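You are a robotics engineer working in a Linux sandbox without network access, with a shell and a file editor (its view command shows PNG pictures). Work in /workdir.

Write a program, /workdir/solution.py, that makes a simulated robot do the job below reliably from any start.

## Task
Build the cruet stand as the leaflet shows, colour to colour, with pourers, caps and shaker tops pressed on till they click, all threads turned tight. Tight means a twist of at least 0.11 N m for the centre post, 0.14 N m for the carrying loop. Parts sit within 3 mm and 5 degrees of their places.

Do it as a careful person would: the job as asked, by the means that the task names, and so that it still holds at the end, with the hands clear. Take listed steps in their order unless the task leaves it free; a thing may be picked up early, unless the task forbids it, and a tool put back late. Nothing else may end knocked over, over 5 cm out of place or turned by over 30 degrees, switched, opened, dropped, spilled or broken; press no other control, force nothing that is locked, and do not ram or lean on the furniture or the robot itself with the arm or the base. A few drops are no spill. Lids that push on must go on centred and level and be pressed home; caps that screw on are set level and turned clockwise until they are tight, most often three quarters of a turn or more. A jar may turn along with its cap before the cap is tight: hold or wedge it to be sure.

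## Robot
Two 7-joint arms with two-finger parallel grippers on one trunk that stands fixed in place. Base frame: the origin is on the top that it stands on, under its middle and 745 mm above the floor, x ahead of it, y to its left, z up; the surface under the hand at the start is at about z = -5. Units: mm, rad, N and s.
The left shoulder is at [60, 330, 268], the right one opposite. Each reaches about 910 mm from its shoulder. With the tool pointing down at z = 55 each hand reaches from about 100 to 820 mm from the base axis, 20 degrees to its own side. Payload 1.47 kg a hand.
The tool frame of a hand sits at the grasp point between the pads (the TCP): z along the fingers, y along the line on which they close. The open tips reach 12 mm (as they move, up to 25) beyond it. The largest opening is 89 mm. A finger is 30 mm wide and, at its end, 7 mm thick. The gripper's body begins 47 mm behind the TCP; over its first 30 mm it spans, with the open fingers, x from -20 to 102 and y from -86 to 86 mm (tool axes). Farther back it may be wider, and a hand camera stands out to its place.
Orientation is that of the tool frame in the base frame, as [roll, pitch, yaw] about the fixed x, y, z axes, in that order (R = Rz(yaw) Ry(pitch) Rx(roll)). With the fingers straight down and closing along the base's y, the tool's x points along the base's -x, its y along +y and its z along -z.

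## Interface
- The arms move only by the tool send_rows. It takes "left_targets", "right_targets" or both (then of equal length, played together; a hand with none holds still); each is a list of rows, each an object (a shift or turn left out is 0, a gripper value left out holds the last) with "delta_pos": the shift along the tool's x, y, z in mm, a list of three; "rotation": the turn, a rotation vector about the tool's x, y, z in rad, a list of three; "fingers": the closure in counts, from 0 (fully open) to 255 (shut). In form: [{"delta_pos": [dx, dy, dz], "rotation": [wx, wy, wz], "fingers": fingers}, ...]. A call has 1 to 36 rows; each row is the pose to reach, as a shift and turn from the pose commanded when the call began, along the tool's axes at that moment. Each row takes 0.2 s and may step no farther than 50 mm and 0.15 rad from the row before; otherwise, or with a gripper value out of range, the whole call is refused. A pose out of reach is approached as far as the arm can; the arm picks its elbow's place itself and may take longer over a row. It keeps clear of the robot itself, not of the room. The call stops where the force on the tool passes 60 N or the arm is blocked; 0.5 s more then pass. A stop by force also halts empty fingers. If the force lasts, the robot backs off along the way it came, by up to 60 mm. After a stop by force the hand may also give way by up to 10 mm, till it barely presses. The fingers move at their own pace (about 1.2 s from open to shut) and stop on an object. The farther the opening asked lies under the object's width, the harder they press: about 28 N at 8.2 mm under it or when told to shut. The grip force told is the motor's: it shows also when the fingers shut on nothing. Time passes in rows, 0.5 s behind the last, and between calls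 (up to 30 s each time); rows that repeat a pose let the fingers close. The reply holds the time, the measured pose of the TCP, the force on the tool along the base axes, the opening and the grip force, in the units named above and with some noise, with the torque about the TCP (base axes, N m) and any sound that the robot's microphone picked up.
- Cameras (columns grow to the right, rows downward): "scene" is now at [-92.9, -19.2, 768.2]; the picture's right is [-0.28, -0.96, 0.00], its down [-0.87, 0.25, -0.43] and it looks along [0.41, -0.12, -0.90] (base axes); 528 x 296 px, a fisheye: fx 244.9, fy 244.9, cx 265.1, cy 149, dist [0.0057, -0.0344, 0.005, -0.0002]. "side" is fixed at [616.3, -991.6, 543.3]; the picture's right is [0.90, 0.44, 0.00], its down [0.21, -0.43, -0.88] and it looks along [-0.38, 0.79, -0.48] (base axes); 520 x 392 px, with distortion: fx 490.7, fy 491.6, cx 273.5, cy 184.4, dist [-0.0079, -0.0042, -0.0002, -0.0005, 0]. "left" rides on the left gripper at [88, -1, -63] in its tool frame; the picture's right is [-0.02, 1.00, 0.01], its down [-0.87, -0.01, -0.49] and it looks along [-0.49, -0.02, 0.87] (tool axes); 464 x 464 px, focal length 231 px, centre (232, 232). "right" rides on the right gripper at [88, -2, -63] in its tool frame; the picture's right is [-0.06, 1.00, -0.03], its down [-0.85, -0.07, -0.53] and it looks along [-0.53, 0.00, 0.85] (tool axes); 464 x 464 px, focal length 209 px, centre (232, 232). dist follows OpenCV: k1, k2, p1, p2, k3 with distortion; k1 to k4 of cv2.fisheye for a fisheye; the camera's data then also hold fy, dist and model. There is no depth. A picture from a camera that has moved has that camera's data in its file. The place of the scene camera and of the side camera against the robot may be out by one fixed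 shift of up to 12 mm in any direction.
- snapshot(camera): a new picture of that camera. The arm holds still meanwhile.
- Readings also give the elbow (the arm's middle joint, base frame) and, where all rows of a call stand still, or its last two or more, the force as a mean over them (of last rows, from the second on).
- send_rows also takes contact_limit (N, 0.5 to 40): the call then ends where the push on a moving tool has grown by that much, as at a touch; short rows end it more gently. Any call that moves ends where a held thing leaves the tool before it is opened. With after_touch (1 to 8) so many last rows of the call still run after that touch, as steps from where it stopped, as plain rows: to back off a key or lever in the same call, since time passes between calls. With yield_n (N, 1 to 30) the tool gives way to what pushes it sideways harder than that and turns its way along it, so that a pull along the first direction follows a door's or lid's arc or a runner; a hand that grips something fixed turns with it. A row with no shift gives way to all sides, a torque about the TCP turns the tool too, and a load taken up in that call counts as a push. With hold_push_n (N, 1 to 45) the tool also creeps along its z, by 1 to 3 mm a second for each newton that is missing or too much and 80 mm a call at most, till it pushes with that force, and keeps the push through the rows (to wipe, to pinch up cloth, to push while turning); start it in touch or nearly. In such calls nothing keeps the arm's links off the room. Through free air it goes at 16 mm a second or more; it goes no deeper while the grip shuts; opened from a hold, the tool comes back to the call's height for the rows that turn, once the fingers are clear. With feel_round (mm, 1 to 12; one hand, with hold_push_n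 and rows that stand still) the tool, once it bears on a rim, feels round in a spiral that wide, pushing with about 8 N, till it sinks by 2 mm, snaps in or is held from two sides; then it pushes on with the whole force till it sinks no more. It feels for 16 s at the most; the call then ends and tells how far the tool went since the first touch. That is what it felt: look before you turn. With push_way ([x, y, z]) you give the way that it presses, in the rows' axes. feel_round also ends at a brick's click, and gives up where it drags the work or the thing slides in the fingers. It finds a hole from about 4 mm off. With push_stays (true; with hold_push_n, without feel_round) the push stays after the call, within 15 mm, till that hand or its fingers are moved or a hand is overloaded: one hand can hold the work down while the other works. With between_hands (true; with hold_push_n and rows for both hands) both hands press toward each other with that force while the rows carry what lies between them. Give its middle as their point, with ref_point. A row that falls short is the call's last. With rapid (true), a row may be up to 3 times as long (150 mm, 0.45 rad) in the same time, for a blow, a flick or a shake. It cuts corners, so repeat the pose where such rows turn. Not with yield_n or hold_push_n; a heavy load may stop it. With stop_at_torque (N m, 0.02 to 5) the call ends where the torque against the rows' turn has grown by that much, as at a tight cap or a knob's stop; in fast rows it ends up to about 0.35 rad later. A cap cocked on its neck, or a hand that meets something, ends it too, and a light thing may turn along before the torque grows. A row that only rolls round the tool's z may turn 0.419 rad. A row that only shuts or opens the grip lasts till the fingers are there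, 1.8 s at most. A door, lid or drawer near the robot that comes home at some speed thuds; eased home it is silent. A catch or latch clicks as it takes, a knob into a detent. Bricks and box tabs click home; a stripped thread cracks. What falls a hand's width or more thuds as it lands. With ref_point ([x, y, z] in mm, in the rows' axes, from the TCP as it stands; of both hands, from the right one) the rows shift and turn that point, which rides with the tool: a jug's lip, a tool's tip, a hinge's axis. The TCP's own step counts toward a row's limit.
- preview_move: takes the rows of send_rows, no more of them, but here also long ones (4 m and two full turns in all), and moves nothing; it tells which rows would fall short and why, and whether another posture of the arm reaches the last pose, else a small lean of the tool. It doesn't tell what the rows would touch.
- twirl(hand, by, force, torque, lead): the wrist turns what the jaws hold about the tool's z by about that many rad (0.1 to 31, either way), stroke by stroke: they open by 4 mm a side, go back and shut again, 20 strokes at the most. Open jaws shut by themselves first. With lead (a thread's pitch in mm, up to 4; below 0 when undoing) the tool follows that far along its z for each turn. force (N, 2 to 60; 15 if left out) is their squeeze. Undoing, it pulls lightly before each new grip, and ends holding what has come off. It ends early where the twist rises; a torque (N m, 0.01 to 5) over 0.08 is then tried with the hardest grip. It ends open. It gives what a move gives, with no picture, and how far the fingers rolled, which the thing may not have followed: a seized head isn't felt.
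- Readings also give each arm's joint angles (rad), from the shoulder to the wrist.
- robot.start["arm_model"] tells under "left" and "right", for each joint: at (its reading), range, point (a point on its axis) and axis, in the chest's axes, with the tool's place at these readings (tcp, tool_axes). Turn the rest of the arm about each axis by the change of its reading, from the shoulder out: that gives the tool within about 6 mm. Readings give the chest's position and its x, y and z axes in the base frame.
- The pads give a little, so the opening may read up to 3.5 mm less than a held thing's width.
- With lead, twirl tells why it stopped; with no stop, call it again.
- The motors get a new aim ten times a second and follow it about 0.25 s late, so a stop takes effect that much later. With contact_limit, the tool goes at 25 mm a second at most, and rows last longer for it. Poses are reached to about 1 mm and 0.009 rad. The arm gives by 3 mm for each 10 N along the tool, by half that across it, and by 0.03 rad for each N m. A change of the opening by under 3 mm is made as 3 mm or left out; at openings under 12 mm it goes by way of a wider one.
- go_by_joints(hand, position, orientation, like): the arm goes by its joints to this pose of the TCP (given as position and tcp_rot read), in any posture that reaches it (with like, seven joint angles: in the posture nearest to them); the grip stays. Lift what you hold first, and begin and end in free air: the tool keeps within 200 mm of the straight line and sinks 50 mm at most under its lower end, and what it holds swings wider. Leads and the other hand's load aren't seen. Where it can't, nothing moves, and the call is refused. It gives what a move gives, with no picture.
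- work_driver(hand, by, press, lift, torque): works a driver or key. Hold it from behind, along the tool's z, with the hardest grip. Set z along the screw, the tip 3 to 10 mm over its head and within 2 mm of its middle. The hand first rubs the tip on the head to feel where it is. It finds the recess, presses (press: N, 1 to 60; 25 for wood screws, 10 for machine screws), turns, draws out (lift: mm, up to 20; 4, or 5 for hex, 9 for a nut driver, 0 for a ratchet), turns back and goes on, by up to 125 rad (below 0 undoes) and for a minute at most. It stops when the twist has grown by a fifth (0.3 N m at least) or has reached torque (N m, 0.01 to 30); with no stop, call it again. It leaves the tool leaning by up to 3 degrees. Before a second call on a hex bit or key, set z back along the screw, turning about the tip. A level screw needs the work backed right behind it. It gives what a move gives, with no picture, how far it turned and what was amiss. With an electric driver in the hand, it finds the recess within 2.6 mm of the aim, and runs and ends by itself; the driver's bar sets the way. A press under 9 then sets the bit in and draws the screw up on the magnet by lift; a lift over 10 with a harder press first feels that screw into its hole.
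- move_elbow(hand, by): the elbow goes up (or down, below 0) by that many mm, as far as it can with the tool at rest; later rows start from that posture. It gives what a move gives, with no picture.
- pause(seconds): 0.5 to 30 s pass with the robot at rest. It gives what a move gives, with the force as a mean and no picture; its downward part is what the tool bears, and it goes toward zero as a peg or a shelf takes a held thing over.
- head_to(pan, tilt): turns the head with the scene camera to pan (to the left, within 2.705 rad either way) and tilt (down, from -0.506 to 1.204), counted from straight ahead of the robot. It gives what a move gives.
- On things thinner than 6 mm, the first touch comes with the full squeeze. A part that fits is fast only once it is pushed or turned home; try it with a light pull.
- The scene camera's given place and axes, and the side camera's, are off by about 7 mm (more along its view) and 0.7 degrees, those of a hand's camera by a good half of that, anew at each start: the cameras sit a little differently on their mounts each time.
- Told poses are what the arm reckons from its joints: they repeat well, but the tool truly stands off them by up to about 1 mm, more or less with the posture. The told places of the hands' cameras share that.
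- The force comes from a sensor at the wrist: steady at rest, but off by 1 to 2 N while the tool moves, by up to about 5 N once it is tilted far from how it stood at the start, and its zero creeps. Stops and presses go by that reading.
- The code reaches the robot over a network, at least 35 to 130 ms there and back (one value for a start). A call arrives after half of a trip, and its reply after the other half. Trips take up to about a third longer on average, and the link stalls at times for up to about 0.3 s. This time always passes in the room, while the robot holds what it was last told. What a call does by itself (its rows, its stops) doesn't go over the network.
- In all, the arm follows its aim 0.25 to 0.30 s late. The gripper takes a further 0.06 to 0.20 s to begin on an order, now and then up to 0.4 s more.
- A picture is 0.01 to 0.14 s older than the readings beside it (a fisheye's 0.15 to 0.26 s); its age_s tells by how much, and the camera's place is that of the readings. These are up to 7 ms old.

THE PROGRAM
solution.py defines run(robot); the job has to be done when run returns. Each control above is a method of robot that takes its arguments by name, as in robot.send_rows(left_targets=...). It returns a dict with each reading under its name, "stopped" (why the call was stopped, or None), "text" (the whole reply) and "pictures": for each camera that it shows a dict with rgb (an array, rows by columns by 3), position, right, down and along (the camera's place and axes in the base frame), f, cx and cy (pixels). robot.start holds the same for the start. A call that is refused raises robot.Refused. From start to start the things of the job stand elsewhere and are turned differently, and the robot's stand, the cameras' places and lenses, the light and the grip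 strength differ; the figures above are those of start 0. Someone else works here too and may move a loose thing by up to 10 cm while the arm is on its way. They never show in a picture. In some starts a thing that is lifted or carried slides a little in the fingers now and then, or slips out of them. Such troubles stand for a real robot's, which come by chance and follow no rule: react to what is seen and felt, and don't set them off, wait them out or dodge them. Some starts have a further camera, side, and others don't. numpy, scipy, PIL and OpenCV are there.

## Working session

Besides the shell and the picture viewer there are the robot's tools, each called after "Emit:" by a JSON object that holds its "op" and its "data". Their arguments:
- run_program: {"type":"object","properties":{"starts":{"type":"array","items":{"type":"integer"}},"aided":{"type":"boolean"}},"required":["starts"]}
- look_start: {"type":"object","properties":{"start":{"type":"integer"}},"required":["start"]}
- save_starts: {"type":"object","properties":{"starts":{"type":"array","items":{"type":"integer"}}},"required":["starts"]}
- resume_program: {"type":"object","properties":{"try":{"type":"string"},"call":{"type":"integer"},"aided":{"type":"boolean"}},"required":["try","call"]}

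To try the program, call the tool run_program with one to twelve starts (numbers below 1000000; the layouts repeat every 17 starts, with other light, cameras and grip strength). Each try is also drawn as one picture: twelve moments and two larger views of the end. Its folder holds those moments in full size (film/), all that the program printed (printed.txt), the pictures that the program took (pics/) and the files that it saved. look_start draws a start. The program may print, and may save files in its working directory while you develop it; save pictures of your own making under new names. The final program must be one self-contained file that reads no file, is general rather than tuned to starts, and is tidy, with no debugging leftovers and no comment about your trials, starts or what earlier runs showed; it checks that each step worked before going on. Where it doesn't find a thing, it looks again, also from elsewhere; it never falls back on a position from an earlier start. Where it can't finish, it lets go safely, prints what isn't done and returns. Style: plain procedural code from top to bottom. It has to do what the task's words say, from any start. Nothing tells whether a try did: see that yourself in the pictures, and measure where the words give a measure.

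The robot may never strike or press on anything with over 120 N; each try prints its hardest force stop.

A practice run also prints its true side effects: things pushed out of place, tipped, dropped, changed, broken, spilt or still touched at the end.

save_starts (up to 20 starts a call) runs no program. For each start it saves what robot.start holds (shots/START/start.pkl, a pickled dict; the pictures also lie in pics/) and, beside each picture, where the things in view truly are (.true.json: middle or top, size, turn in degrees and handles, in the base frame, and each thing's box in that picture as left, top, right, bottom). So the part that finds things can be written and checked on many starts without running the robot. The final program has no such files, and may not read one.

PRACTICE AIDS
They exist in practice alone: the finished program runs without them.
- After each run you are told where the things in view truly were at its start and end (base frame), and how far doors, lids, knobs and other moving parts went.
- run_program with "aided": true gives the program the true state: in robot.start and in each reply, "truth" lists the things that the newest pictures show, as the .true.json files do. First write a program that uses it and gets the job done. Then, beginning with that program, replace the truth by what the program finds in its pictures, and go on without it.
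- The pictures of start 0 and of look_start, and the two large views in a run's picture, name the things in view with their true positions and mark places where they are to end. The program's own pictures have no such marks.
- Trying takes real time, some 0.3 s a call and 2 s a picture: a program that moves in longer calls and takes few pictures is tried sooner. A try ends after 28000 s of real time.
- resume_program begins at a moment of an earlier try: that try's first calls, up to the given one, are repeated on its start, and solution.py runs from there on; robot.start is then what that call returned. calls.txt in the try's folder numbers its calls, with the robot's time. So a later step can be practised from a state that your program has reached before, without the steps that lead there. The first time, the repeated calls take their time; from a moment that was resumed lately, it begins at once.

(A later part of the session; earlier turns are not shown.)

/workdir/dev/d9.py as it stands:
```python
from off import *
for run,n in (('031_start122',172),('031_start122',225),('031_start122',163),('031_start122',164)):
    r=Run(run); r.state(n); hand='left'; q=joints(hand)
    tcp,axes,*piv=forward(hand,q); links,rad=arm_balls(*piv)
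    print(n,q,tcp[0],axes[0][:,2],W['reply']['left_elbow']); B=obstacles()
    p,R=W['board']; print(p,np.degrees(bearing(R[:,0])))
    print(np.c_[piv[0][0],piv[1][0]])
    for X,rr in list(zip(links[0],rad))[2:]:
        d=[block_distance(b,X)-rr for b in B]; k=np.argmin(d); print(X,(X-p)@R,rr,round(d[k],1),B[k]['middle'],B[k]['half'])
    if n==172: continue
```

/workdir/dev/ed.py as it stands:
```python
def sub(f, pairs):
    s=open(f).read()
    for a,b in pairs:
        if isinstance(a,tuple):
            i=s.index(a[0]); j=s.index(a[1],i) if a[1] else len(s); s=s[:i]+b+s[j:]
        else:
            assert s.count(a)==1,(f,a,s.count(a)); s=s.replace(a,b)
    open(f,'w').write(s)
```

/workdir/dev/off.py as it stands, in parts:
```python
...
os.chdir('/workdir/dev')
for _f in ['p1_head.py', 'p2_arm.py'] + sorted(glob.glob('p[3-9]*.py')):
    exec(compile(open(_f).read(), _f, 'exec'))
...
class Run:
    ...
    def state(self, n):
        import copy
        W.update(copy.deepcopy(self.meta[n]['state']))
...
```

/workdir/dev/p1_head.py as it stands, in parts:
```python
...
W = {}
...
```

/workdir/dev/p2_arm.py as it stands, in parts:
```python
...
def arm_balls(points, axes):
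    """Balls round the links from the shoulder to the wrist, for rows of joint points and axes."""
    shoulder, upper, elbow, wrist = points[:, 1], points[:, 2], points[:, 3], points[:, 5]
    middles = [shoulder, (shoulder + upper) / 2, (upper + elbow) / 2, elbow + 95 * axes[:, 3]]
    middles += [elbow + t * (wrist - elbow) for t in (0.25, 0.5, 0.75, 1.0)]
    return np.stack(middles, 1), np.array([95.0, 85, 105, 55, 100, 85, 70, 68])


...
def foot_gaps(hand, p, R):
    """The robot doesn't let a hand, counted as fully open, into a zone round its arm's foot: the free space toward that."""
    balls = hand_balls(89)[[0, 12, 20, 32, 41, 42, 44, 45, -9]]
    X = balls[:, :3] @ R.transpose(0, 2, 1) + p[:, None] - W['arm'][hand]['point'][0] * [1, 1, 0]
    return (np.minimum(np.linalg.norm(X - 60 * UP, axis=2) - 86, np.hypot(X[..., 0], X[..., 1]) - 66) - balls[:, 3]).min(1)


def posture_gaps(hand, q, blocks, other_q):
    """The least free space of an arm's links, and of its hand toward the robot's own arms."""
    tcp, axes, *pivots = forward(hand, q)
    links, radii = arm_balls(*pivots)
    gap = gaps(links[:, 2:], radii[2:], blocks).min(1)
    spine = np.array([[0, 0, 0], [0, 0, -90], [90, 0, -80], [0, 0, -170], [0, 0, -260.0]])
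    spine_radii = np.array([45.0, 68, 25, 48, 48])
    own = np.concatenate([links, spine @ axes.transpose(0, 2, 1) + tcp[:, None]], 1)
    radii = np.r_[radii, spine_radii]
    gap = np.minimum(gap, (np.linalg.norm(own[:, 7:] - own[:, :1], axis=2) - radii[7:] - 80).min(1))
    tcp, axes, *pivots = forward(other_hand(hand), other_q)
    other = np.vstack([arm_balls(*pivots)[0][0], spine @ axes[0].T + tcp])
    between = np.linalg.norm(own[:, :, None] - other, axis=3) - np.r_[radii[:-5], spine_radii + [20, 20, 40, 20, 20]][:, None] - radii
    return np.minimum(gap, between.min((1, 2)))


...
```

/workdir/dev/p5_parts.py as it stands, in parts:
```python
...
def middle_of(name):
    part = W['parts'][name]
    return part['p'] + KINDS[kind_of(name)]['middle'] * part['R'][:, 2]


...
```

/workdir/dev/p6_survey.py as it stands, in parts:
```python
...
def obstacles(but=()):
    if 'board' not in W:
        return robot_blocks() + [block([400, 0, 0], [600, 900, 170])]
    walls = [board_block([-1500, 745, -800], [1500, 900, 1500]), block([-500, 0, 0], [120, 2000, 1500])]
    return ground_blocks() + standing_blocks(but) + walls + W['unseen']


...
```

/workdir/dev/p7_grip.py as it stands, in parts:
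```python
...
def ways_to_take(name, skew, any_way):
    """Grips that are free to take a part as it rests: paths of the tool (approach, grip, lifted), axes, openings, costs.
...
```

View /tmp/m.png

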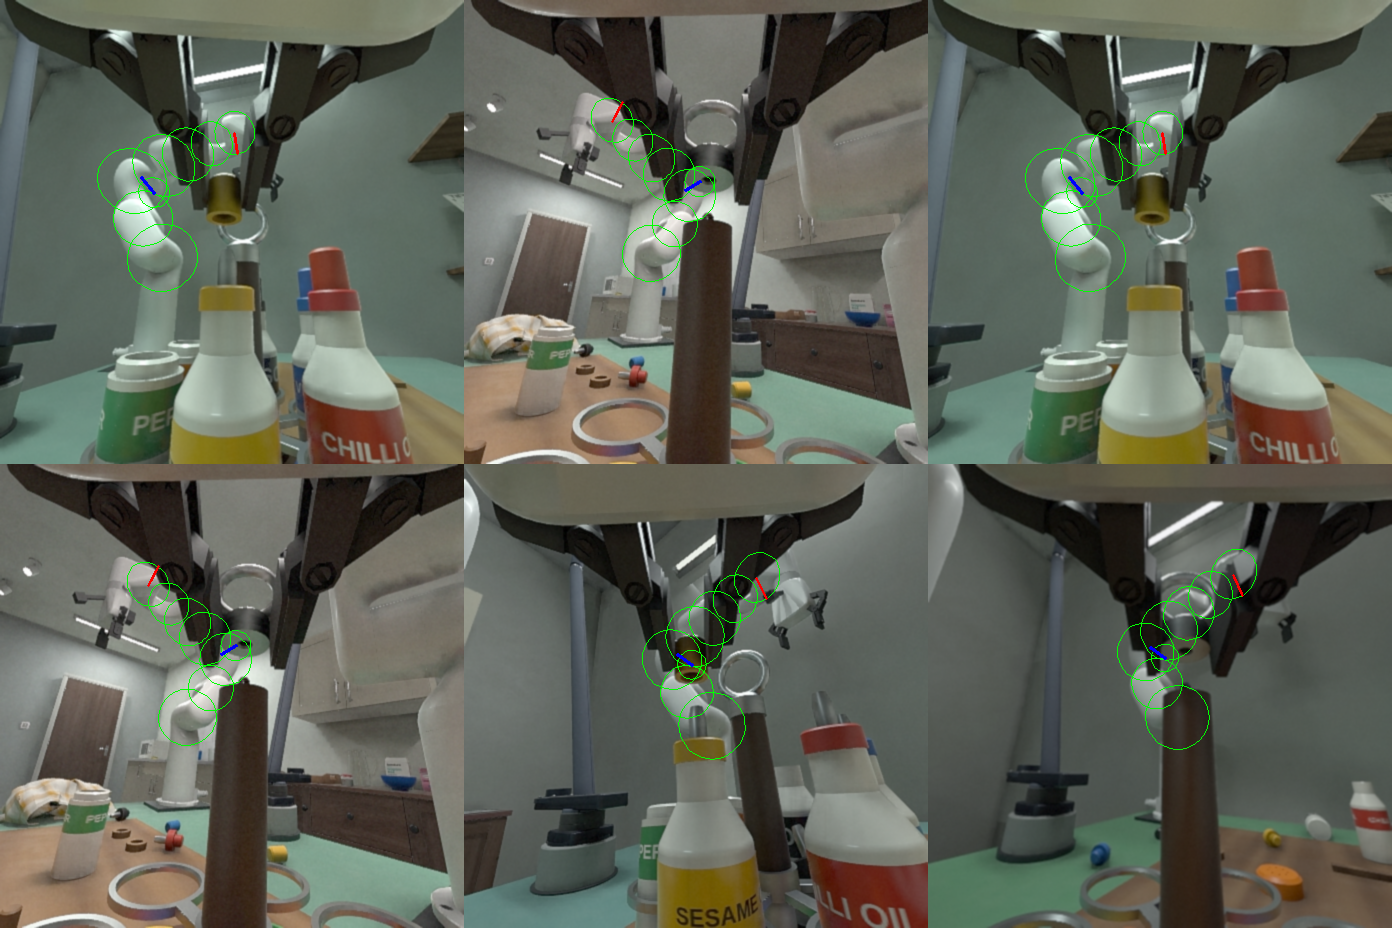

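```bash
cd /workdir/dev; cat > /tmp/e.py <<'EOF'
from ed import sub
sub('p2_arm.py', [
("""    middles += [elbow + t * (wrist - elbow) for t in (0.25, 0.5, 0.75, 1.0)]
    return np.stack(middles, 1), np.array([95.0, 85, 105, 55, 100, 85, 70, 68])
""","""    # The forearm bends out to the side, both behind the elbow and before the wrist.
    back = ((elbow - wrist) * axes[:, 4]).sum(1)[:, None] * axes[:, 4]
    middles += [wrist + 0.85 * back + 55 * axes[:, 3], wrist + 0.27 * back + 60 * axes[:, 5], wrist + 60 * axes[:, 5]]
    middles += [elbow + t * (wrist - elbow) for t in (0.25, 0.5, 0.75, 1.0)]
    return np.stack(middles, 1), np.array([95.0, 85, 105, 55, 60, 50, 50, 100, 85, 70, 68])
"""),
("own[:, 7:] - own[:, :1], axis=2) - radii[7:] - 80","own[:, -6:] - own[:, :1], axis=2) - radii[-6:] - 80"),
])
sub('p6_survey.py', [("[-1500, 745, -800]","[-1500, 730, -800]")])
EOF
PYTHONPATH=. python /tmp/e.py; python d9.py | sed -n 10,18p | cut -c1-75; cat > d10.py <<'EOF'
from off import *
r=Run('031_start122'); r.state(166); name='red cap'; print(W['parts'][name]['p'],middle_of(name))
for skew in np.array([0, 1, -1, 4, -4, 2, -2, 3, -3]) * np.pi / 8:
    p,R,width,cost,lean=ways_to_take(name,skew,True); ok=np.isfinite(cost); s=''
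    for k in np.flatnonzero(ok):
        fg=foot_gaps('left',p[k],np.repeat(R[k][None],4,0))
        if abs(R[k][2,1])<0.1 and width[k]==width.min(): s+='\n    lean %d cost %.1f z%s foot %s at %s'%(lean[k],cost[k],R[k][:,2],fg.round(),p[k,2].round())
    print(round(skew,1),ok.sum(),s)
EOF
python d10.py; ls e*.py; cat e13.py | head -50
```

```text
[-85.44 428.35 504.21] [-382.58  571.07  486.58] 105.0 53.9 [283.05 693.09 
[-129.91  498.09  450.65] [-423.12  643.17  433.02] 55.0 31.8 [283.05 693.0
[-39.9  543.06 462.04] [-330.76  683.09  444.4 ] 60.0 -13.1 [283.05 693.09 
[104.06 557.87 323.88] [-186.2   689.9   306.24] 50.0 -9.9 [283.05 693.09 3
[166.77 555.2  255.96] [-123.73  683.76  238.33] 50.0 -3.8 [283.05 693.09 3
[ -5.1  464.08 450.63] [-300.39  602.3   433.  ] 100.0 27.7 [283.05 693.09 
[ 60.53 478.3  394.08] [-234.07  612.86  376.44] 85.0 32.1 [283.05 693.09 3
[126.16 492.52 337.52] [-167.76  623.42  319.89] 70.0 36.6 [283.05 693.09 3
[191.78 506.74 280.97] [-101.44  633.99  263.33] 68.0 28.0 [283.05 693.09 3
[134.91 320.76   2.09] [134.48 309.26   2.08]
0.0 0 
0.4 0 
-0.4 0 
1.6 2 
-1.6 0 
0.8 0 
-0.8 0 
1.2 0 
-1.2 0 
e1.py
e10.py
e11.py
e12.py
e13.py
e14.py
e15.py
e16.py
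e17.py
e2.py
e3.py
e4.py
e5.py
e6.py
e7.py
e8.py
e9.py
ed.py
explib.py
# ---------------------------------------------------------------- the job

def seat_goals(name):
    return upright_goals(seat_of(name), np.pi / 3 if name == 'plate' else np.pi / 12, W['base'][1])


def pick(name):
    """Measures a part and takes it; gives the hand. One that lies awkwardly is first moved to a free spot."""
    if name not in W['parts'] and not find_again(name):
        return None
    goals, rise, hand = seat_goals(name), SEATS[kind_of(name)][1], nearer_hand(middle_of(name))
    hand = plan_grip(name, (hand, other_hand(hand)), goals, rise)['hand']
    if not (measure(hand, name) or find_again(name)):
        return None
    plan = plan_grip(name, (hand, other_hand(hand)), goals, rise)
    spare = spare_goals(name, goals, rise) if plan['cost'] > 10 else []
    if spare:
        skews = (0, 0.4, -0.4, np.pi / 2, -np.pi / 2)[:5 if kind_of(name) in SMALL else 3]
        detour = plan_grip(name, (hand, other_hand(hand)), spare, 30, skews)
        if detour['cost'] + 4 < plan['cost']:
            if take(name, detour):
                put_down(detour['hand'], spare)
            return None
    return plan['hand'] if np.isfinite(plan['cost']) and take(name, plan) else None


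def mount(name):
    """Sets a part in its place and fastens it; where a step fails, it begins anew."""
    kind = kind_of(name)
    for _ in range(7):
        log('==', name, _)  # DEV
        hand = pick(name)
        if not hand:
            continue
        goal = bring(hand, seat_goals(name), SEATS[kind][1])
        W['clicked'] = False
        if goal:  # DEV
            check_grip(hand)  # DEV
        if not (goal and set_in(hand, *goal)):
            put_down(hand, spare_goals(name, seat_goals(name), SEATS[kind][1]) if holds(hand) else [])
            continue
        fast = screw_on(hand, name) if kind in TWISTS else press_on(hand, name) if kind in SMALL else let_go(hand) or True
        if inspect(hand, name):
            return fast
    return False


def run(robot):
    begin(robot)
    undone = list(PARTS)
```

```bash
cd /workdir; ls dev; wc -l dev/p*.py solution.py
```

```text
bases.pkl
build.sh
c1.py
c2.py
c3.py
c4.py
c5.py
c6.py
c7.py
c8.py
c9.py
cr.py
d1.py
d10.py
d2.py
d3.py
d4.py
d5.py
d6.py
d7.py
d8.py
d9.py
devlog.py
devres.py
ds.py
e1.py
e10.py
e11.py
e12.py
e13.py
e14.py
e15.py
e16.py
e17.py
e2.py
e3.py
e4.py
e5.py
e6.py
e7.py
e8.py
e9.py
ed.py
explib.py
fin.py
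final.sh
g1.py
g2.py
g3.py
g4.py
g5.py
h1.py
h10.py
h2.py
h3.py
h4.py
h5.py
h6.py
h7.py
h8.py
h9.py
kin.py
l1.py
lg
lq
ls1
ls2
mont.py
names.py
ob.py
off.py
ov.py
p1_head.py
p2_arm.py
p3_eye.py
p4_shape.py
p5_parts.py
p6_survey.py
p7_grip.py
p8_job.py
p9_run.py
r1.py
r2.py
s1.py
s2.py
s3.py
s4.py
s5.py
t1.py
t2.py
t3.py
t4.py
truth.py
v1.py
vis.py
w1.py
w2.py
w3.py
    44 dev/p1_head.py
   374 dev/p2_arm.py
    77 dev/p3_eye.py
   111 dev/p4_shape.py
   264 dev/p5_parts.py
   203 dev/p6_survey.py
   367 dev/p7_grip.py
   320 dev/p8_job.py
   110 dev/p9_run.py
  1897 solution.py
  3767 total
```

```bash
cd /workdir/dev; cat p1_head.py devlog.py p2_arm.py
```

```text
"""Builds the cruet stand in the leaflet's order.

The hand cameras find the parts and are calibrated on the wells of the base. Each part is measured
from close by, taken with a grip that also suits its place, set there by touch, and then checked.
Lengths are in mm, angles in rad and forces in N; places are in the robot's base frame.
"""
from functools import lru_cache

import cv2
import numpy as np
from scipy.sparse.csgraph import dijkstra
from scipy.spatial.transform import Rotation as Rot

HANDS = ('left', 'right')
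UP = np.array([0.0, 0.0, 1.0])

# All that is known in this run: the robot, its last readings, the parts and what stands around.
W = {}


def unit(v):
    v = np.asarray(v, float)
    return v / (np.linalg.norm(v, axis=-1, keepdims=True) + 1e-12)


def turn(axis, angle):
    return Rot.from_rotvec(unit(axis) * angle).as_matrix()


def heading(angle):
    return np.array([np.cos(angle), np.sin(angle), 0.0])


def bearing(v):
    return np.arctan2(v[1], v[0])


def wrap(angle):
    return (angle + np.pi) % (2 * np.pi) - np.pi


def tool_axes(yaw, tilt=0.0):
    """Fingers down and the camera on the side of yaw; a tilt over 0 raises the camera's side."""
    return turn(UP, yaw) @ turn([0, 1, 0], -tilt) @ np.diag([1.0, -1.0, -1.0])


import time as _time, sys as _sys, pickle as _pickle, copy as _copy  # DEV
np.set_printoptions(suppress=True, linewidth=250, precision=2)  # DEV
_LOG = {'n': 0, 't0': _time.time()}  # DEV


def log(*a):  # DEV
    if 'f' not in _LOG:  # DEV
        _LOG['f'] = open('log.txt', 'w')  # DEV
    a = [round(float(x), 2) if isinstance(x, (float, np.floating)) else x for x in a]  # DEV
    print('[%.1f %d]' % (W.get('reply', {}).get('t', 0), _time.time() - _LOG['t0']), *a, file=_LOG['f'], flush=True)  # DEV


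def log_reply(hand, r, aim):  # DEV
    skip = ('t:', 'left_', 'right_', 'chest', 'head ', 'stops so far', 'left joints allow', 'right joints allow')  # DEV
    p, R = tool_pose(hand)  # DEV
    log('   .', hand, p, 'e', None if aim is None else p - aim[0], 'F', force(hand), 'T', np.array(r[hand + '_wrist_torque']), 'w', opening(hand), r[hand + '_grip_force'], *[l for l in r['text'].split('\n') if not l.startswith(skip)])  # DEV


def keep(view, picture, truth=None):  # DEV
    _LOG['n'] += 1  # DEV
    view['n'] = _LOG['n']  # DEV
    state = {k: W[k] for k in W if k not in ('robot', 'reply', 'arm', 'views')}  # DEV
    state['reply'] = {k: v for k, v in W['reply'].items() if k not in ('pictures', 'text', 'arm_model')}  # DEV
    with open('views.pkl', 'ab') as f:  # DEV
        _pickle.dump(dict(hand=view['hand'], picture={k: v for k, v in picture.items() if k != 'rgb'}, state=state, truth=truth), f)  # DEV
    log('   snap', _LOG['n'], view['hand'])  # DEV


# ---------------------------------------------------------------- kinematics

def load_arms(start):
    chest = np.array(start['chest position'], float)
    for hand in HANDS:
        model = start['arm_model'][hand]
        axis = unit(model['axis'])
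        W['arm'][hand] = dict(
            at=np.array(model['at']), low=np.array(model['range'])[:, 0], high=np.array(model['range'])[:, 1],
            point=np.array(model['point']) + chest, axis=axis, cross=[np.cross(np.eye(3), a) for a in axis],
            tcp=np.array(model['tcp']) + chest, axes=Rot.from_matrix(np.array(model['tool_axes']).T).as_matrix())


def forward(hand, q):
    """For rows of joint angles: the TCP, the tool's axes, and a point and the axis of each joint."""
    arm, q = W['arm'][hand], np.atleast_2d(q)
    R, shift = np.tile(np.eye(3), (len(q), 1, 1)), np.zeros((len(q), 3))
    points, axes = np.zeros((len(q), 7, 3)), np.zeros((len(q), 7, 3))
    for j in range(7):
        points[:, j] = R @ arm['point'][j] + shift
        axes[:, j] = R @ arm['axis'][j]
        K, angle = arm['cross'][j], (q[:, j] - arm['at'][j])[:, None, None]
        R = R @ (np.eye(3) + np.sin(angle) * K + (1 - np.cos(angle)) * (K @ K))
        shift = points[:, j] - R @ arm['point'][j]
    return R @ arm['tcp'] + shift, R @ arm['axes'], points, axes


EASY_POSTURE = np.array([0, -0.2, 0, 2.1, 0, 1.2, 0])
EASY_WEIGHT = np.array([0.3, 0.6, 0.7, 0.3, 0.45, 0.35, 0.15])


def inverse(hand, p, R, q, steps, relax=0):
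    """Joint angles near q for tool poses. The first `relax` steps also draw toward an easy posture."""
    arm, q = W['arm'][hand], np.atleast_2d(q).copy()
    for step in range(steps):
        tcp, axes, points, joint_axes = forward(hand, q)
        error = np.hstack([(p - tcp) / 250, Rot.from_matrix(R @ axes.transpose(0, 2, 1)).as_rotvec()])
        J = np.concatenate([np.cross(joint_axes, tcp[:, None] - points) / 250, joint_axes], 2)
        pull = np.zeros_like(q)
        if step < relax:
            pull = 0.5 * (np.clip(q, arm['low'] + 0.4, arm['high'] - 0.4) - q) + 0.15 * EASY_WEIGHT ** 2 * (EASY_POSTURE - q)
        rest = error - np.einsum('njk,nj->nk', J, pull)
        dq = pull + (J @ np.linalg.solve(J.transpose(0, 2, 1) @ J + 1e-3 * np.eye(6), rest[:, :, None]))[:, :, 0]
        q += dq / np.maximum(1, np.abs(dq).max(1) / 0.6)[:, None]
        if relax:
            q[:, ::2] = wrap(q[:, ::2])
    return q, (np.linalg.norm(error, axis=1) < 4e-3) & (joint_room(hand, q) > 0.04)


def joint_room(hand, q):
    arm = W['arm'][hand]
    return np.minimum(q - arm['low'], arm['high'] - q).min(-1)


# ---------------------------------------------------------------- clearance

def tip_reach(width):
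    """How far the finger tips stand beyond the TCP at an opening."""
    return np.sqrt(55.0 ** 2 - (width / 2 - 9.0) ** 2) - 30.0


def hand_balls(width):
    """Balls (x, y, z, radius) that fill the hand, in its tool frame; those of the fingers come first."""
    tip, balls = tip_reach(width), []
    for side in (-1, 1):
        balls += [(x, side * (width / 2 + 3.5), tip - z, 3.5) for x in (-12, -4, 4, 12) for z in (3, 12, 23, 35)]
        balls += [(x, side * (width / 2 + 9), tip - z, 5) for x in (-5, 5) for z in (18, 32)]
    for side in (-1, 1):
        balls += [(0, side * (width / 2 + 12), tip - 47, 14), (0, side * (width / 2 + 26), tip - 61, 13),
                  (0, side * (56 + 0.25 * width), -33 - 0.38 * width, 13)]
    for z in (-56, -74, -94, -116, -138):
        back, front = -12 + 0.16 * (z + 56), 21 - 0.08 * (z + 56)
        balls += [(x, y, z, 12) for x in (back, front) for y in (-43, -26, -9, 9, 26, 43)]
        balls += [(4, y, z, 12) for y in ((-43, -26, -9, 9, 26, 43) if z == -56 else (-43, 43))]
    balls += [(x, y, z, 9) for x in (-51, -38) for y in (-16, 0, 16) for z in (-88, -101, -114)]
    balls += [(93, 0, -79, 27), (72, 0, -97, 12), (52, 0, -111, 12), (0, 45, -165, 14), (0, -45, -165, 14)]
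    balls += [(0, 0, z, 46) for z in (-165, -200, -235, -268)]
    return np.array(balls, float)


FINGER_BALLS = 40


def arm_balls(points, axes):
    """Balls round the links from the shoulder to the wrist, for rows of joint points and axes."""
    shoulder, upper, elbow, wrist = points[:, 1], points[:, 2], points[:, 3], points[:, 5]
    middles = [shoulder, (shoulder + upper) / 2, (upper + elbow) / 2, elbow + 95 * axes[:, 3]]
    # The forearm bends out to the side, both behind the elbow and before the wrist.
    back = ((elbow - wrist) * axes[:, 4]).sum(1)[:, None] * axes[:, 4]
    middles += [wrist + 0.85 * back + 55 * axes[:, 3], wrist + 0.27 * back + 60 * axes[:, 5], wrist + 60 * axes[:, 5]]
    middles += [elbow + t * (wrist - elbow) for t in (0.25, 0.5, 0.75, 1.0)]
    return np.stack(middles, 1), np.array([95.0, 85, 105, 55, 60, 50, 50, 100, 85, 70, 68])


def block(middle, half, radius=0.0, axes=np.eye(3)):
    """An obstacle: a box whose edges along its z are rounded by radius, so also a cylinder."""
    return dict(middle=np.array(middle, float), half=np.array(half, float), radius=radius, axes=axes)


def block_distance(b, X):
    d = np.abs((X - b['middle']) @ b['axes']) - b['half']
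    x, y, z = d[..., 0], d[..., 1], d[..., 2]
    flat = np.hypot(np.maximum(x, 0), np.maximum(y, 0)) + np.minimum(np.maximum(x, y), 0) - b['radius']
    return np.hypot(np.maximum(flat, 0), np.maximum(z, 0)) + np.minimum(np.maximum(flat, z), 0)


def gaps(X, radii, blocks):
    """The free space round each ball, up to 40 mm."""
    gap = np.full(X.shape[:-1], 40.0)
    middle = X.mean(-2)
    extent = (np.linalg.norm(X - middle[:, None], axis=-1) + radii).max(-1)
    for b in blocks:
        near = block_distance(b, middle) < extent + 40
        if near.any():
            gap[near] = np.minimum(gap[near], block_distance(b, X[near]) - radii)
    return gap


def tool_gaps(p, R, balls, blocks):
    return gaps(balls[:, :3] @ R.transpose(0, 2, 1) + p[:, None], balls[:, 3], blocks)


def robot_blocks():
    blocks = [block([0, 0, 30], [0, 0, 45], 56), block([0, 0, 105], [78, 26, 22]), block([-35, 0, 450], [45, 0, 380], 30)]
    for hand in HANDS:
        x, y, z = W['arm'][hand]['point'][0]
        blocks += [block([x, y, z / 2], [0, 0, z / 2], 56), block([x, y, 0], [0, 0, 12], 65)]
    return blocks


def foot_gaps(hand, p, R):
    """The robot doesn't let a hand, counted as fully open, into a zone round its arm's foot: the free space toward that."""
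    balls = hand_balls(89)[[0, 12, 20, 32, 41, 42, 44, 45, -9]]
    X = balls[:, :3] @ R.transpose(0, 2, 1) + p[:, None] - W['arm'][hand]['point'][0] * [1, 1, 0]
    return (np.minimum(np.linalg.norm(X - 60 * UP, axis=2) - 86, np.hypot(X[..., 0], X[..., 1]) - 66) - balls[:, 3]).min(1)


def posture_gaps(hand, q, blocks, other_q):
    """The least free space of an arm's links, and of its hand toward the robot's own arms."""
    tcp, axes, *pivots = forward(hand, q)
    links, radii = arm_balls(*pivots)
    gap = gaps(links[:, 2:], radii[2:], blocks).min(1)
    spine = np.array([[0, 0, 0], [0, 0, -90], [90, 0, -80], [0, 0, -170], [0, 0, -260.0]])
    spine_radii = np.array([45.0, 68, 25, 48, 48])
    own = np.concatenate([links, spine @ axes.transpose(0, 2, 1) + tcp[:, None]], 1)
    radii = np.r_[radii, spine_radii]
    gap = np.minimum(gap, (np.linalg.norm(own[:, -6:] - own[:, :1], axis=2) - radii[-6:] - 80).min(1))
    tcp, axes, *pivots = forward(other_hand(hand), other_q)
    other = np.vstack([arm_balls(*pivots)[0][0], spine @ axes[0].T + tcp])
    between = np.linalg.norm(own[:, :, None] - other, axis=3) - np.r_[radii[:-5], spine_radii + [20, 20, 40, 20, 20]][:, None] - radii
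    return np.minimum(gap, between.min((1, 2)))


# ---------------------------------------------------------------- moving

def other_hand(hand):
    return HANDS[1 - HANDS.index(hand)]


def joints(hand):
    return np.array(W['reply'][hand + '_joint angles'], float)


def opening(hand):
    return W['reply'][hand + '_width']


def force(hand):
    return np.array(W['reply'][hand + '_contact_force'], float)


def tool_pose(hand):
    reply = W['reply']
    return np.array(reply[hand + '_position'], float), Rot.from_euler('xyz', reply[hand + '_tcp_rot']).as_matrix()


def take_reply(hand, reply, aim):
    """Keeps the readings, and the pose that the next rows count from."""
    W['reply'] = reply
    W['clicked'] |= any(line.startswith('heard') and ('snap' in line or 'click' in line) for line in reply['text'].split('\n'))
    W['aim'][hand] = tool_pose(hand) if aim is None or reply['stopped'] or 'out of reach' in reply['text'] else aim
    log_reply(hand, reply, aim)  # DEV
    return reply


def rows_along(hand, poses, step, swing=0.14):
    """Rows that lead through the poses in straight lines."""
    p0, R0 = W['aim'][hand]
    rows, (p1, R1) = [], (p0, R0)
    for p, R in poses:
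        w = Rot.from_matrix(R1.T @ R).as_rotvec()
        count = int(max(1, np.ceil(np.linalg.norm(p - p1) / step), np.ceil(np.linalg.norm(w) / swing)))
        for t in np.arange(1, count + 1) / count:
            rotation = Rot.from_matrix(R0.T @ R1) * Rot.from_rotvec(t * w)
            rows.append(dict(delta_pos=(R0.T @ (p1 + t * (p - p1) - p0)).tolist(), rotation=rotation.as_rotvec().tolist()))
        p1, R1 = p, R
    return rows


def slide(hand, p, R=None, step=40.0, swing=0.14, **options):
    """Moves the tool in a straight line."""
    R = W['aim'][hand][1] if R is None else R
    step = max(step, np.linalg.norm(p - W['aim'][hand][0]) / 35)
    rows = rows_along(hand, [(p, R)], step, swing)
    return take_reply(hand, W['robot'].send_rows(**{hand + '_targets': rows}, **options), (np.array(p), R))


def feel_to(hand, p, R, limit, step=5.0):
    """Moves the tool in a straight line till it bears on something. Gives how far it stays short."""
    way, short = unit(p - W['aim'][hand][0]), np.inf
    for _ in range(6):
        stopped = slide(hand, p, R, step, contact_limit=limit)['stopped']
        before, short = short, (p - tool_pose(hand)[0]) @ way
        if not stopped or before - short < 1:
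            break
    return short


def set_opening(hand, width):
    if abs(opening(hand) - width) < 1.5:
        return
    counts = int(np.clip(round(255 * (1 - width / 89.0)), 0, 255))
    take_reply(hand, W['robot'].send_rows(**{hand + '_targets': [dict(fingers=counts)]}), W['aim'][hand])


def clearance(hand, q, balls, blocks):
    """The free space of an arm and its hand in each of some postures."""
    tcp, axes = forward(hand, q)[:2]
    gap = np.minimum(tool_gaps(tcp, axes, balls, blocks).min(1), 15 + posture_gaps(hand, q, blocks, joints(other_hand(hand))))
    return np.where(foot_gaps(hand, tcp, axes) < -2, -40, gap)


def leg_cost(hand, q0, q1, balls, blocks, first, last, margin):
    """What a straight way in the joints costs beyond its time. On a route's first and last leg, a gap may open from a narrow end."""
    q = np.linspace(q0, q1, int(np.abs(q1 - q0).max() / 0.04) + 4)
    gap, opened = clearance(hand, q, balls, blocks), 2.0 * np.arange(len(q)) - 4
    least = np.where(first & (gap > gap[0] + opened) | last & (gap > gap[-1] + opened[::-1]), 40, gap).min()
    tcp = forward(hand, q)[0]
    # A part is carried low where that can be done.
    height = np.maximum(tcp[:, 2] - (200 if hand in W['held'] else 460), 0).sum()
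    return np.inf if least < margin else 0.4 * max(22 - least, 0) + 3e-4 * height + 0.002 * np.linalg.norm(np.diff(tcp, axis=0), axis=1).sum()


def raised(hand, q):
    """Postures with the tool higher up, drawn back, or nearer to the arm's foot, as far as the arm can follow."""
    tcp, axes = forward(hand, q)[:2]
    inward, found = unit((W['arm'][hand]['point'][0] - tcp[0]) * [1, 1, 0]), []
    for way, steps in ((UP, (70, 140, 210)), (-axes[0, :, 2], (50, 110)), (inward + UP, (100, 200))):
        via = q
        for step in steps:
            via, ok = inverse(hand, tcp + step * way, axes, via, 8)
            if not ok[0] or tcp[0, 2] + step > 470:
                break
            found.append(via[0])
    return found


def midway(hand, q0, q1):
    """Postures between two others, with the tool at several heights on an arc round the arm's foot."""
    foot, found = W['arm'][hand]['point'][0] * [1, 1, 0], []
    ends = forward(hand, np.array([q0, q1]))[0] - foot
    for t in (0.3, 0.5, 0.7):
        seed = q0 + t * (q1 - q0)
        axes = forward(hand, seed)[1][0]
        radius = max(np.hypot(ends[:, 0], ends[:, 1]) @ [1 - t, t], 290)
        place = foot + radius * heading(np.clip(bearing(ends.T) @ [1 - t, t], -1.1, 1.1))
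        upright = Rot.align_vectors([-UP], [axes[:, 2]])[0].as_matrix() @ axes
        places = place + np.tile([180, 260, 380], 2)[:, None] * UP
        q, ok = inverse(hand, places, np.repeat([axes, upright], 3, 0), np.tile(seed, (6, 1)), 14)
        found += list(q[ok])
    return found


def swing_to(hand, q):
    """One straight way in the joints, in pieces short enough for the robot to take it as it is."""
    way = np.linspace(joints(hand), q, 21)
    tcp, axes = forward(hand, way)[:2]
    bulge = np.linalg.norm(tcp - np.linspace(tcp[0], tcp[-1], 21), axis=1).max()
    tips_load = hand in W['held'] and (axes[:, 2] @ axes[0, 2]).min() < np.cos(0.65)
    if bulge > 150 or tips_load or tcp[:, 2].min() < min(tcp[0, 2], tcp[-1, 2]) - 35:
        return swing_to(hand, way[10]) and swing_to(hand, q)
    try:
        reply = W['robot'].go_by_joints(hand=hand, position=tcp[-1].tolist(), like=q.tolist(),
                                        orientation=Rot.from_matrix(axes[-1]).as_euler('xyz').tolist())
    except W['robot'].Refused:
        log('refused', hand, q, joints(hand), _sys.exc_info()[1])  # DEV
        return False
    W['trail'][hand] = [way[0]] + W['trail'][hand][:5]
    return not take_reply(hand, reply, (tcp[-1], axes[-1]))['stopped']


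def travel(hand, q):
    """Takes the arm to a posture on the cheapest route that keeps it, and what it holds, clear of all else."""
    blocks, q0 = obstacles(), joints(hand)
    balls = np.vstack([hand_balls(opening(hand)), held_balls(hand)])
    rest = np.r_[W['park'][hand][:6], (q0[6] + q[6]) / 2]
    vias = np.array(raised(hand, q0) + raised(hand, q) + midway(hand, q0, q) + [rest])
    nodes = np.vstack([q0, q, *W['trail'][hand], vias[clearance(hand, vias, balls, blocks) > 5]])
    # The way by which the arm has come needs less of a margin.
    margins = np.r_[1, 5, [1] * len(W['trail'][hand]), [5] * len(vias)]
    time = np.abs(nodes[:, None] - nodes).max(2) + 0.7
    extra = np.full(time.shape, np.nan)
    while True:
        # A leg is only checked once it lies on the best route so far.
        before, route = dijkstra(time + np.where(np.isnan(extra), 1.5, extra), indices=0, return_predecessors=True)[1], [1]
        while before[route[0]] >= 0:
            route.insert(0, before[route[0]])
        if route[0] != 0:
            log('no route', hand, q0, q)  # DEV
            return False
        unchecked = [(a, b) for a, b in zip(route, route[1:]) if np.isnan(extra[a, b])]
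        if not unchecked:
            return all(swing_to(hand, nodes[k]) for k in route[1:])
        a, b = unchecked[0] if unchecked[-1][1] != 1 else unchecked[-1]
        extra[a, b] = extra[b, a] = leg_cost(hand, nodes[a], nodes[b], balls, blocks, a == 0, b == 1, margins[[a, b]].max())


def choose_parks(y):
    """Postures in which the hands wait, high up and out of the way of work at y."""
    for hand in HANDS:
        x, side, _ = W['arm'][hand]['point'][0]
        place = np.array([x, side, 450]) + 280 * heading(np.clip(y / 300, -0.6, 0.6) * (y * side > 0))
        W['park'][hand] = inverse(hand, place, tool_axes(0), EASY_POSTURE, 30, relax=20)[0][0]


def park(hand):
    q = np.r_[W['park'][hand][:6], np.clip(joints(hand)[6], -2, 2)]
    if np.abs(joints(hand) - q)[:6].max() < 0.05 or travel(hand, q):
        return True
    p, R = W['aim'][hand]
    return p[2] < 350 and feel_to(hand, p + 60 * UP, R, 8) < 50 and travel(hand, q)


def find_postures(hand, p, R, blocks, coming_from):
    """For paths of tool poses (paths x poses): the best joint angles at the first pose, and their cost.

    The cost is infinite where the arm can't follow a path."""
    count, length = p.shape[:2]
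    wrist = p[:, -1] - 247 * R[:, -1, :, 2] - W['arm'][hand]['point'][0]
    toward = np.arctan2(wrist[:, 1], wrist[:, 0]) * W['arm'][hand]['axis'][0, 2]
    seeds = np.array([[0, -0.2, 0, 2.1, 0, 1.2, 0], [0.8, -0.5, -0.8, 2.4, -0.6, 1.2, 0], [-0.8, -0.5, 0.8, 2.4, 0.6, 1.2, 0],
                      [0, 0.2, 0, 2.1, 2.0, 0.6, -2], [0, 0.2, 0, 2.1, -2.0, 0.6, 2]])
    index = np.repeat(np.arange(count), len(seeds))
    q = np.tile(seeds, (count, 1))
    q[:, 0] += toward[index]
    q, ok = inverse(hand, p[index, -1], R[index, -1], q, 24, relax=19)
    cost = np.zeros(len(q))
    for k in range(length - 1, -1, -1):
        q, index, cost = q[ok], index[ok], cost[ok]
        if not len(q):
            return np.zeros((count, 7)), np.full(count, np.inf)
        before = q
        q, ok = inverse(hand, p[index, k], R[index, k], q, 6)
        gap = posture_gaps(hand, q, blocks, W['park'][other_hand(hand)])
        ok &= (gap > 0) & (foot_gaps(hand, p[index, k], R[index, k]) > 0) & (np.abs(q - before)[:, :6].max(1) < 0.7)
        strain = (((q - EASY_POSTURE) * EASY_WEIGHT) ** 2).sum(1) + 12 * np.maximum(0.3 - joint_room(hand, q), 0) + 3 * (q[:, 5] < 0.1)
        cost = np.maximum(cost, strain + 0.06 * (40 - gap) + 8 * np.maximum(0.7 - q[:, 3], 0) + 20 * np.maximum(q[:, 3] - 2.85, 0))
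    cost = np.where(ok, cost + 0.3 * (np.abs(q - coming_from) * [1, 1, 1, 1, 2, 2, 1]).max(1), np.inf)
    best_q, best = np.zeros((count, 7)), np.full(count, np.inf)
    order = np.argsort(-cost)
    best_q[index[order]], best[index[order]] = q[order], cost[order]
    return best_q, best


def begin(robot):
    W.clear()
    W.update(robot=robot, reply=robot.start, arm={}, aim={}, park={}, held={}, parts={}, mounted=[], done=[], fixtures=[], cloths=[], tried=[],
             clicked=False, mount={hand: np.zeros(6) for hand in HANDS}, trail={hand: [] for hand in HANDS})
    load_arms(robot.start)
    for hand in HANDS:
        W['aim'][hand] = tool_pose(hand)
    choose_parks(0)
```

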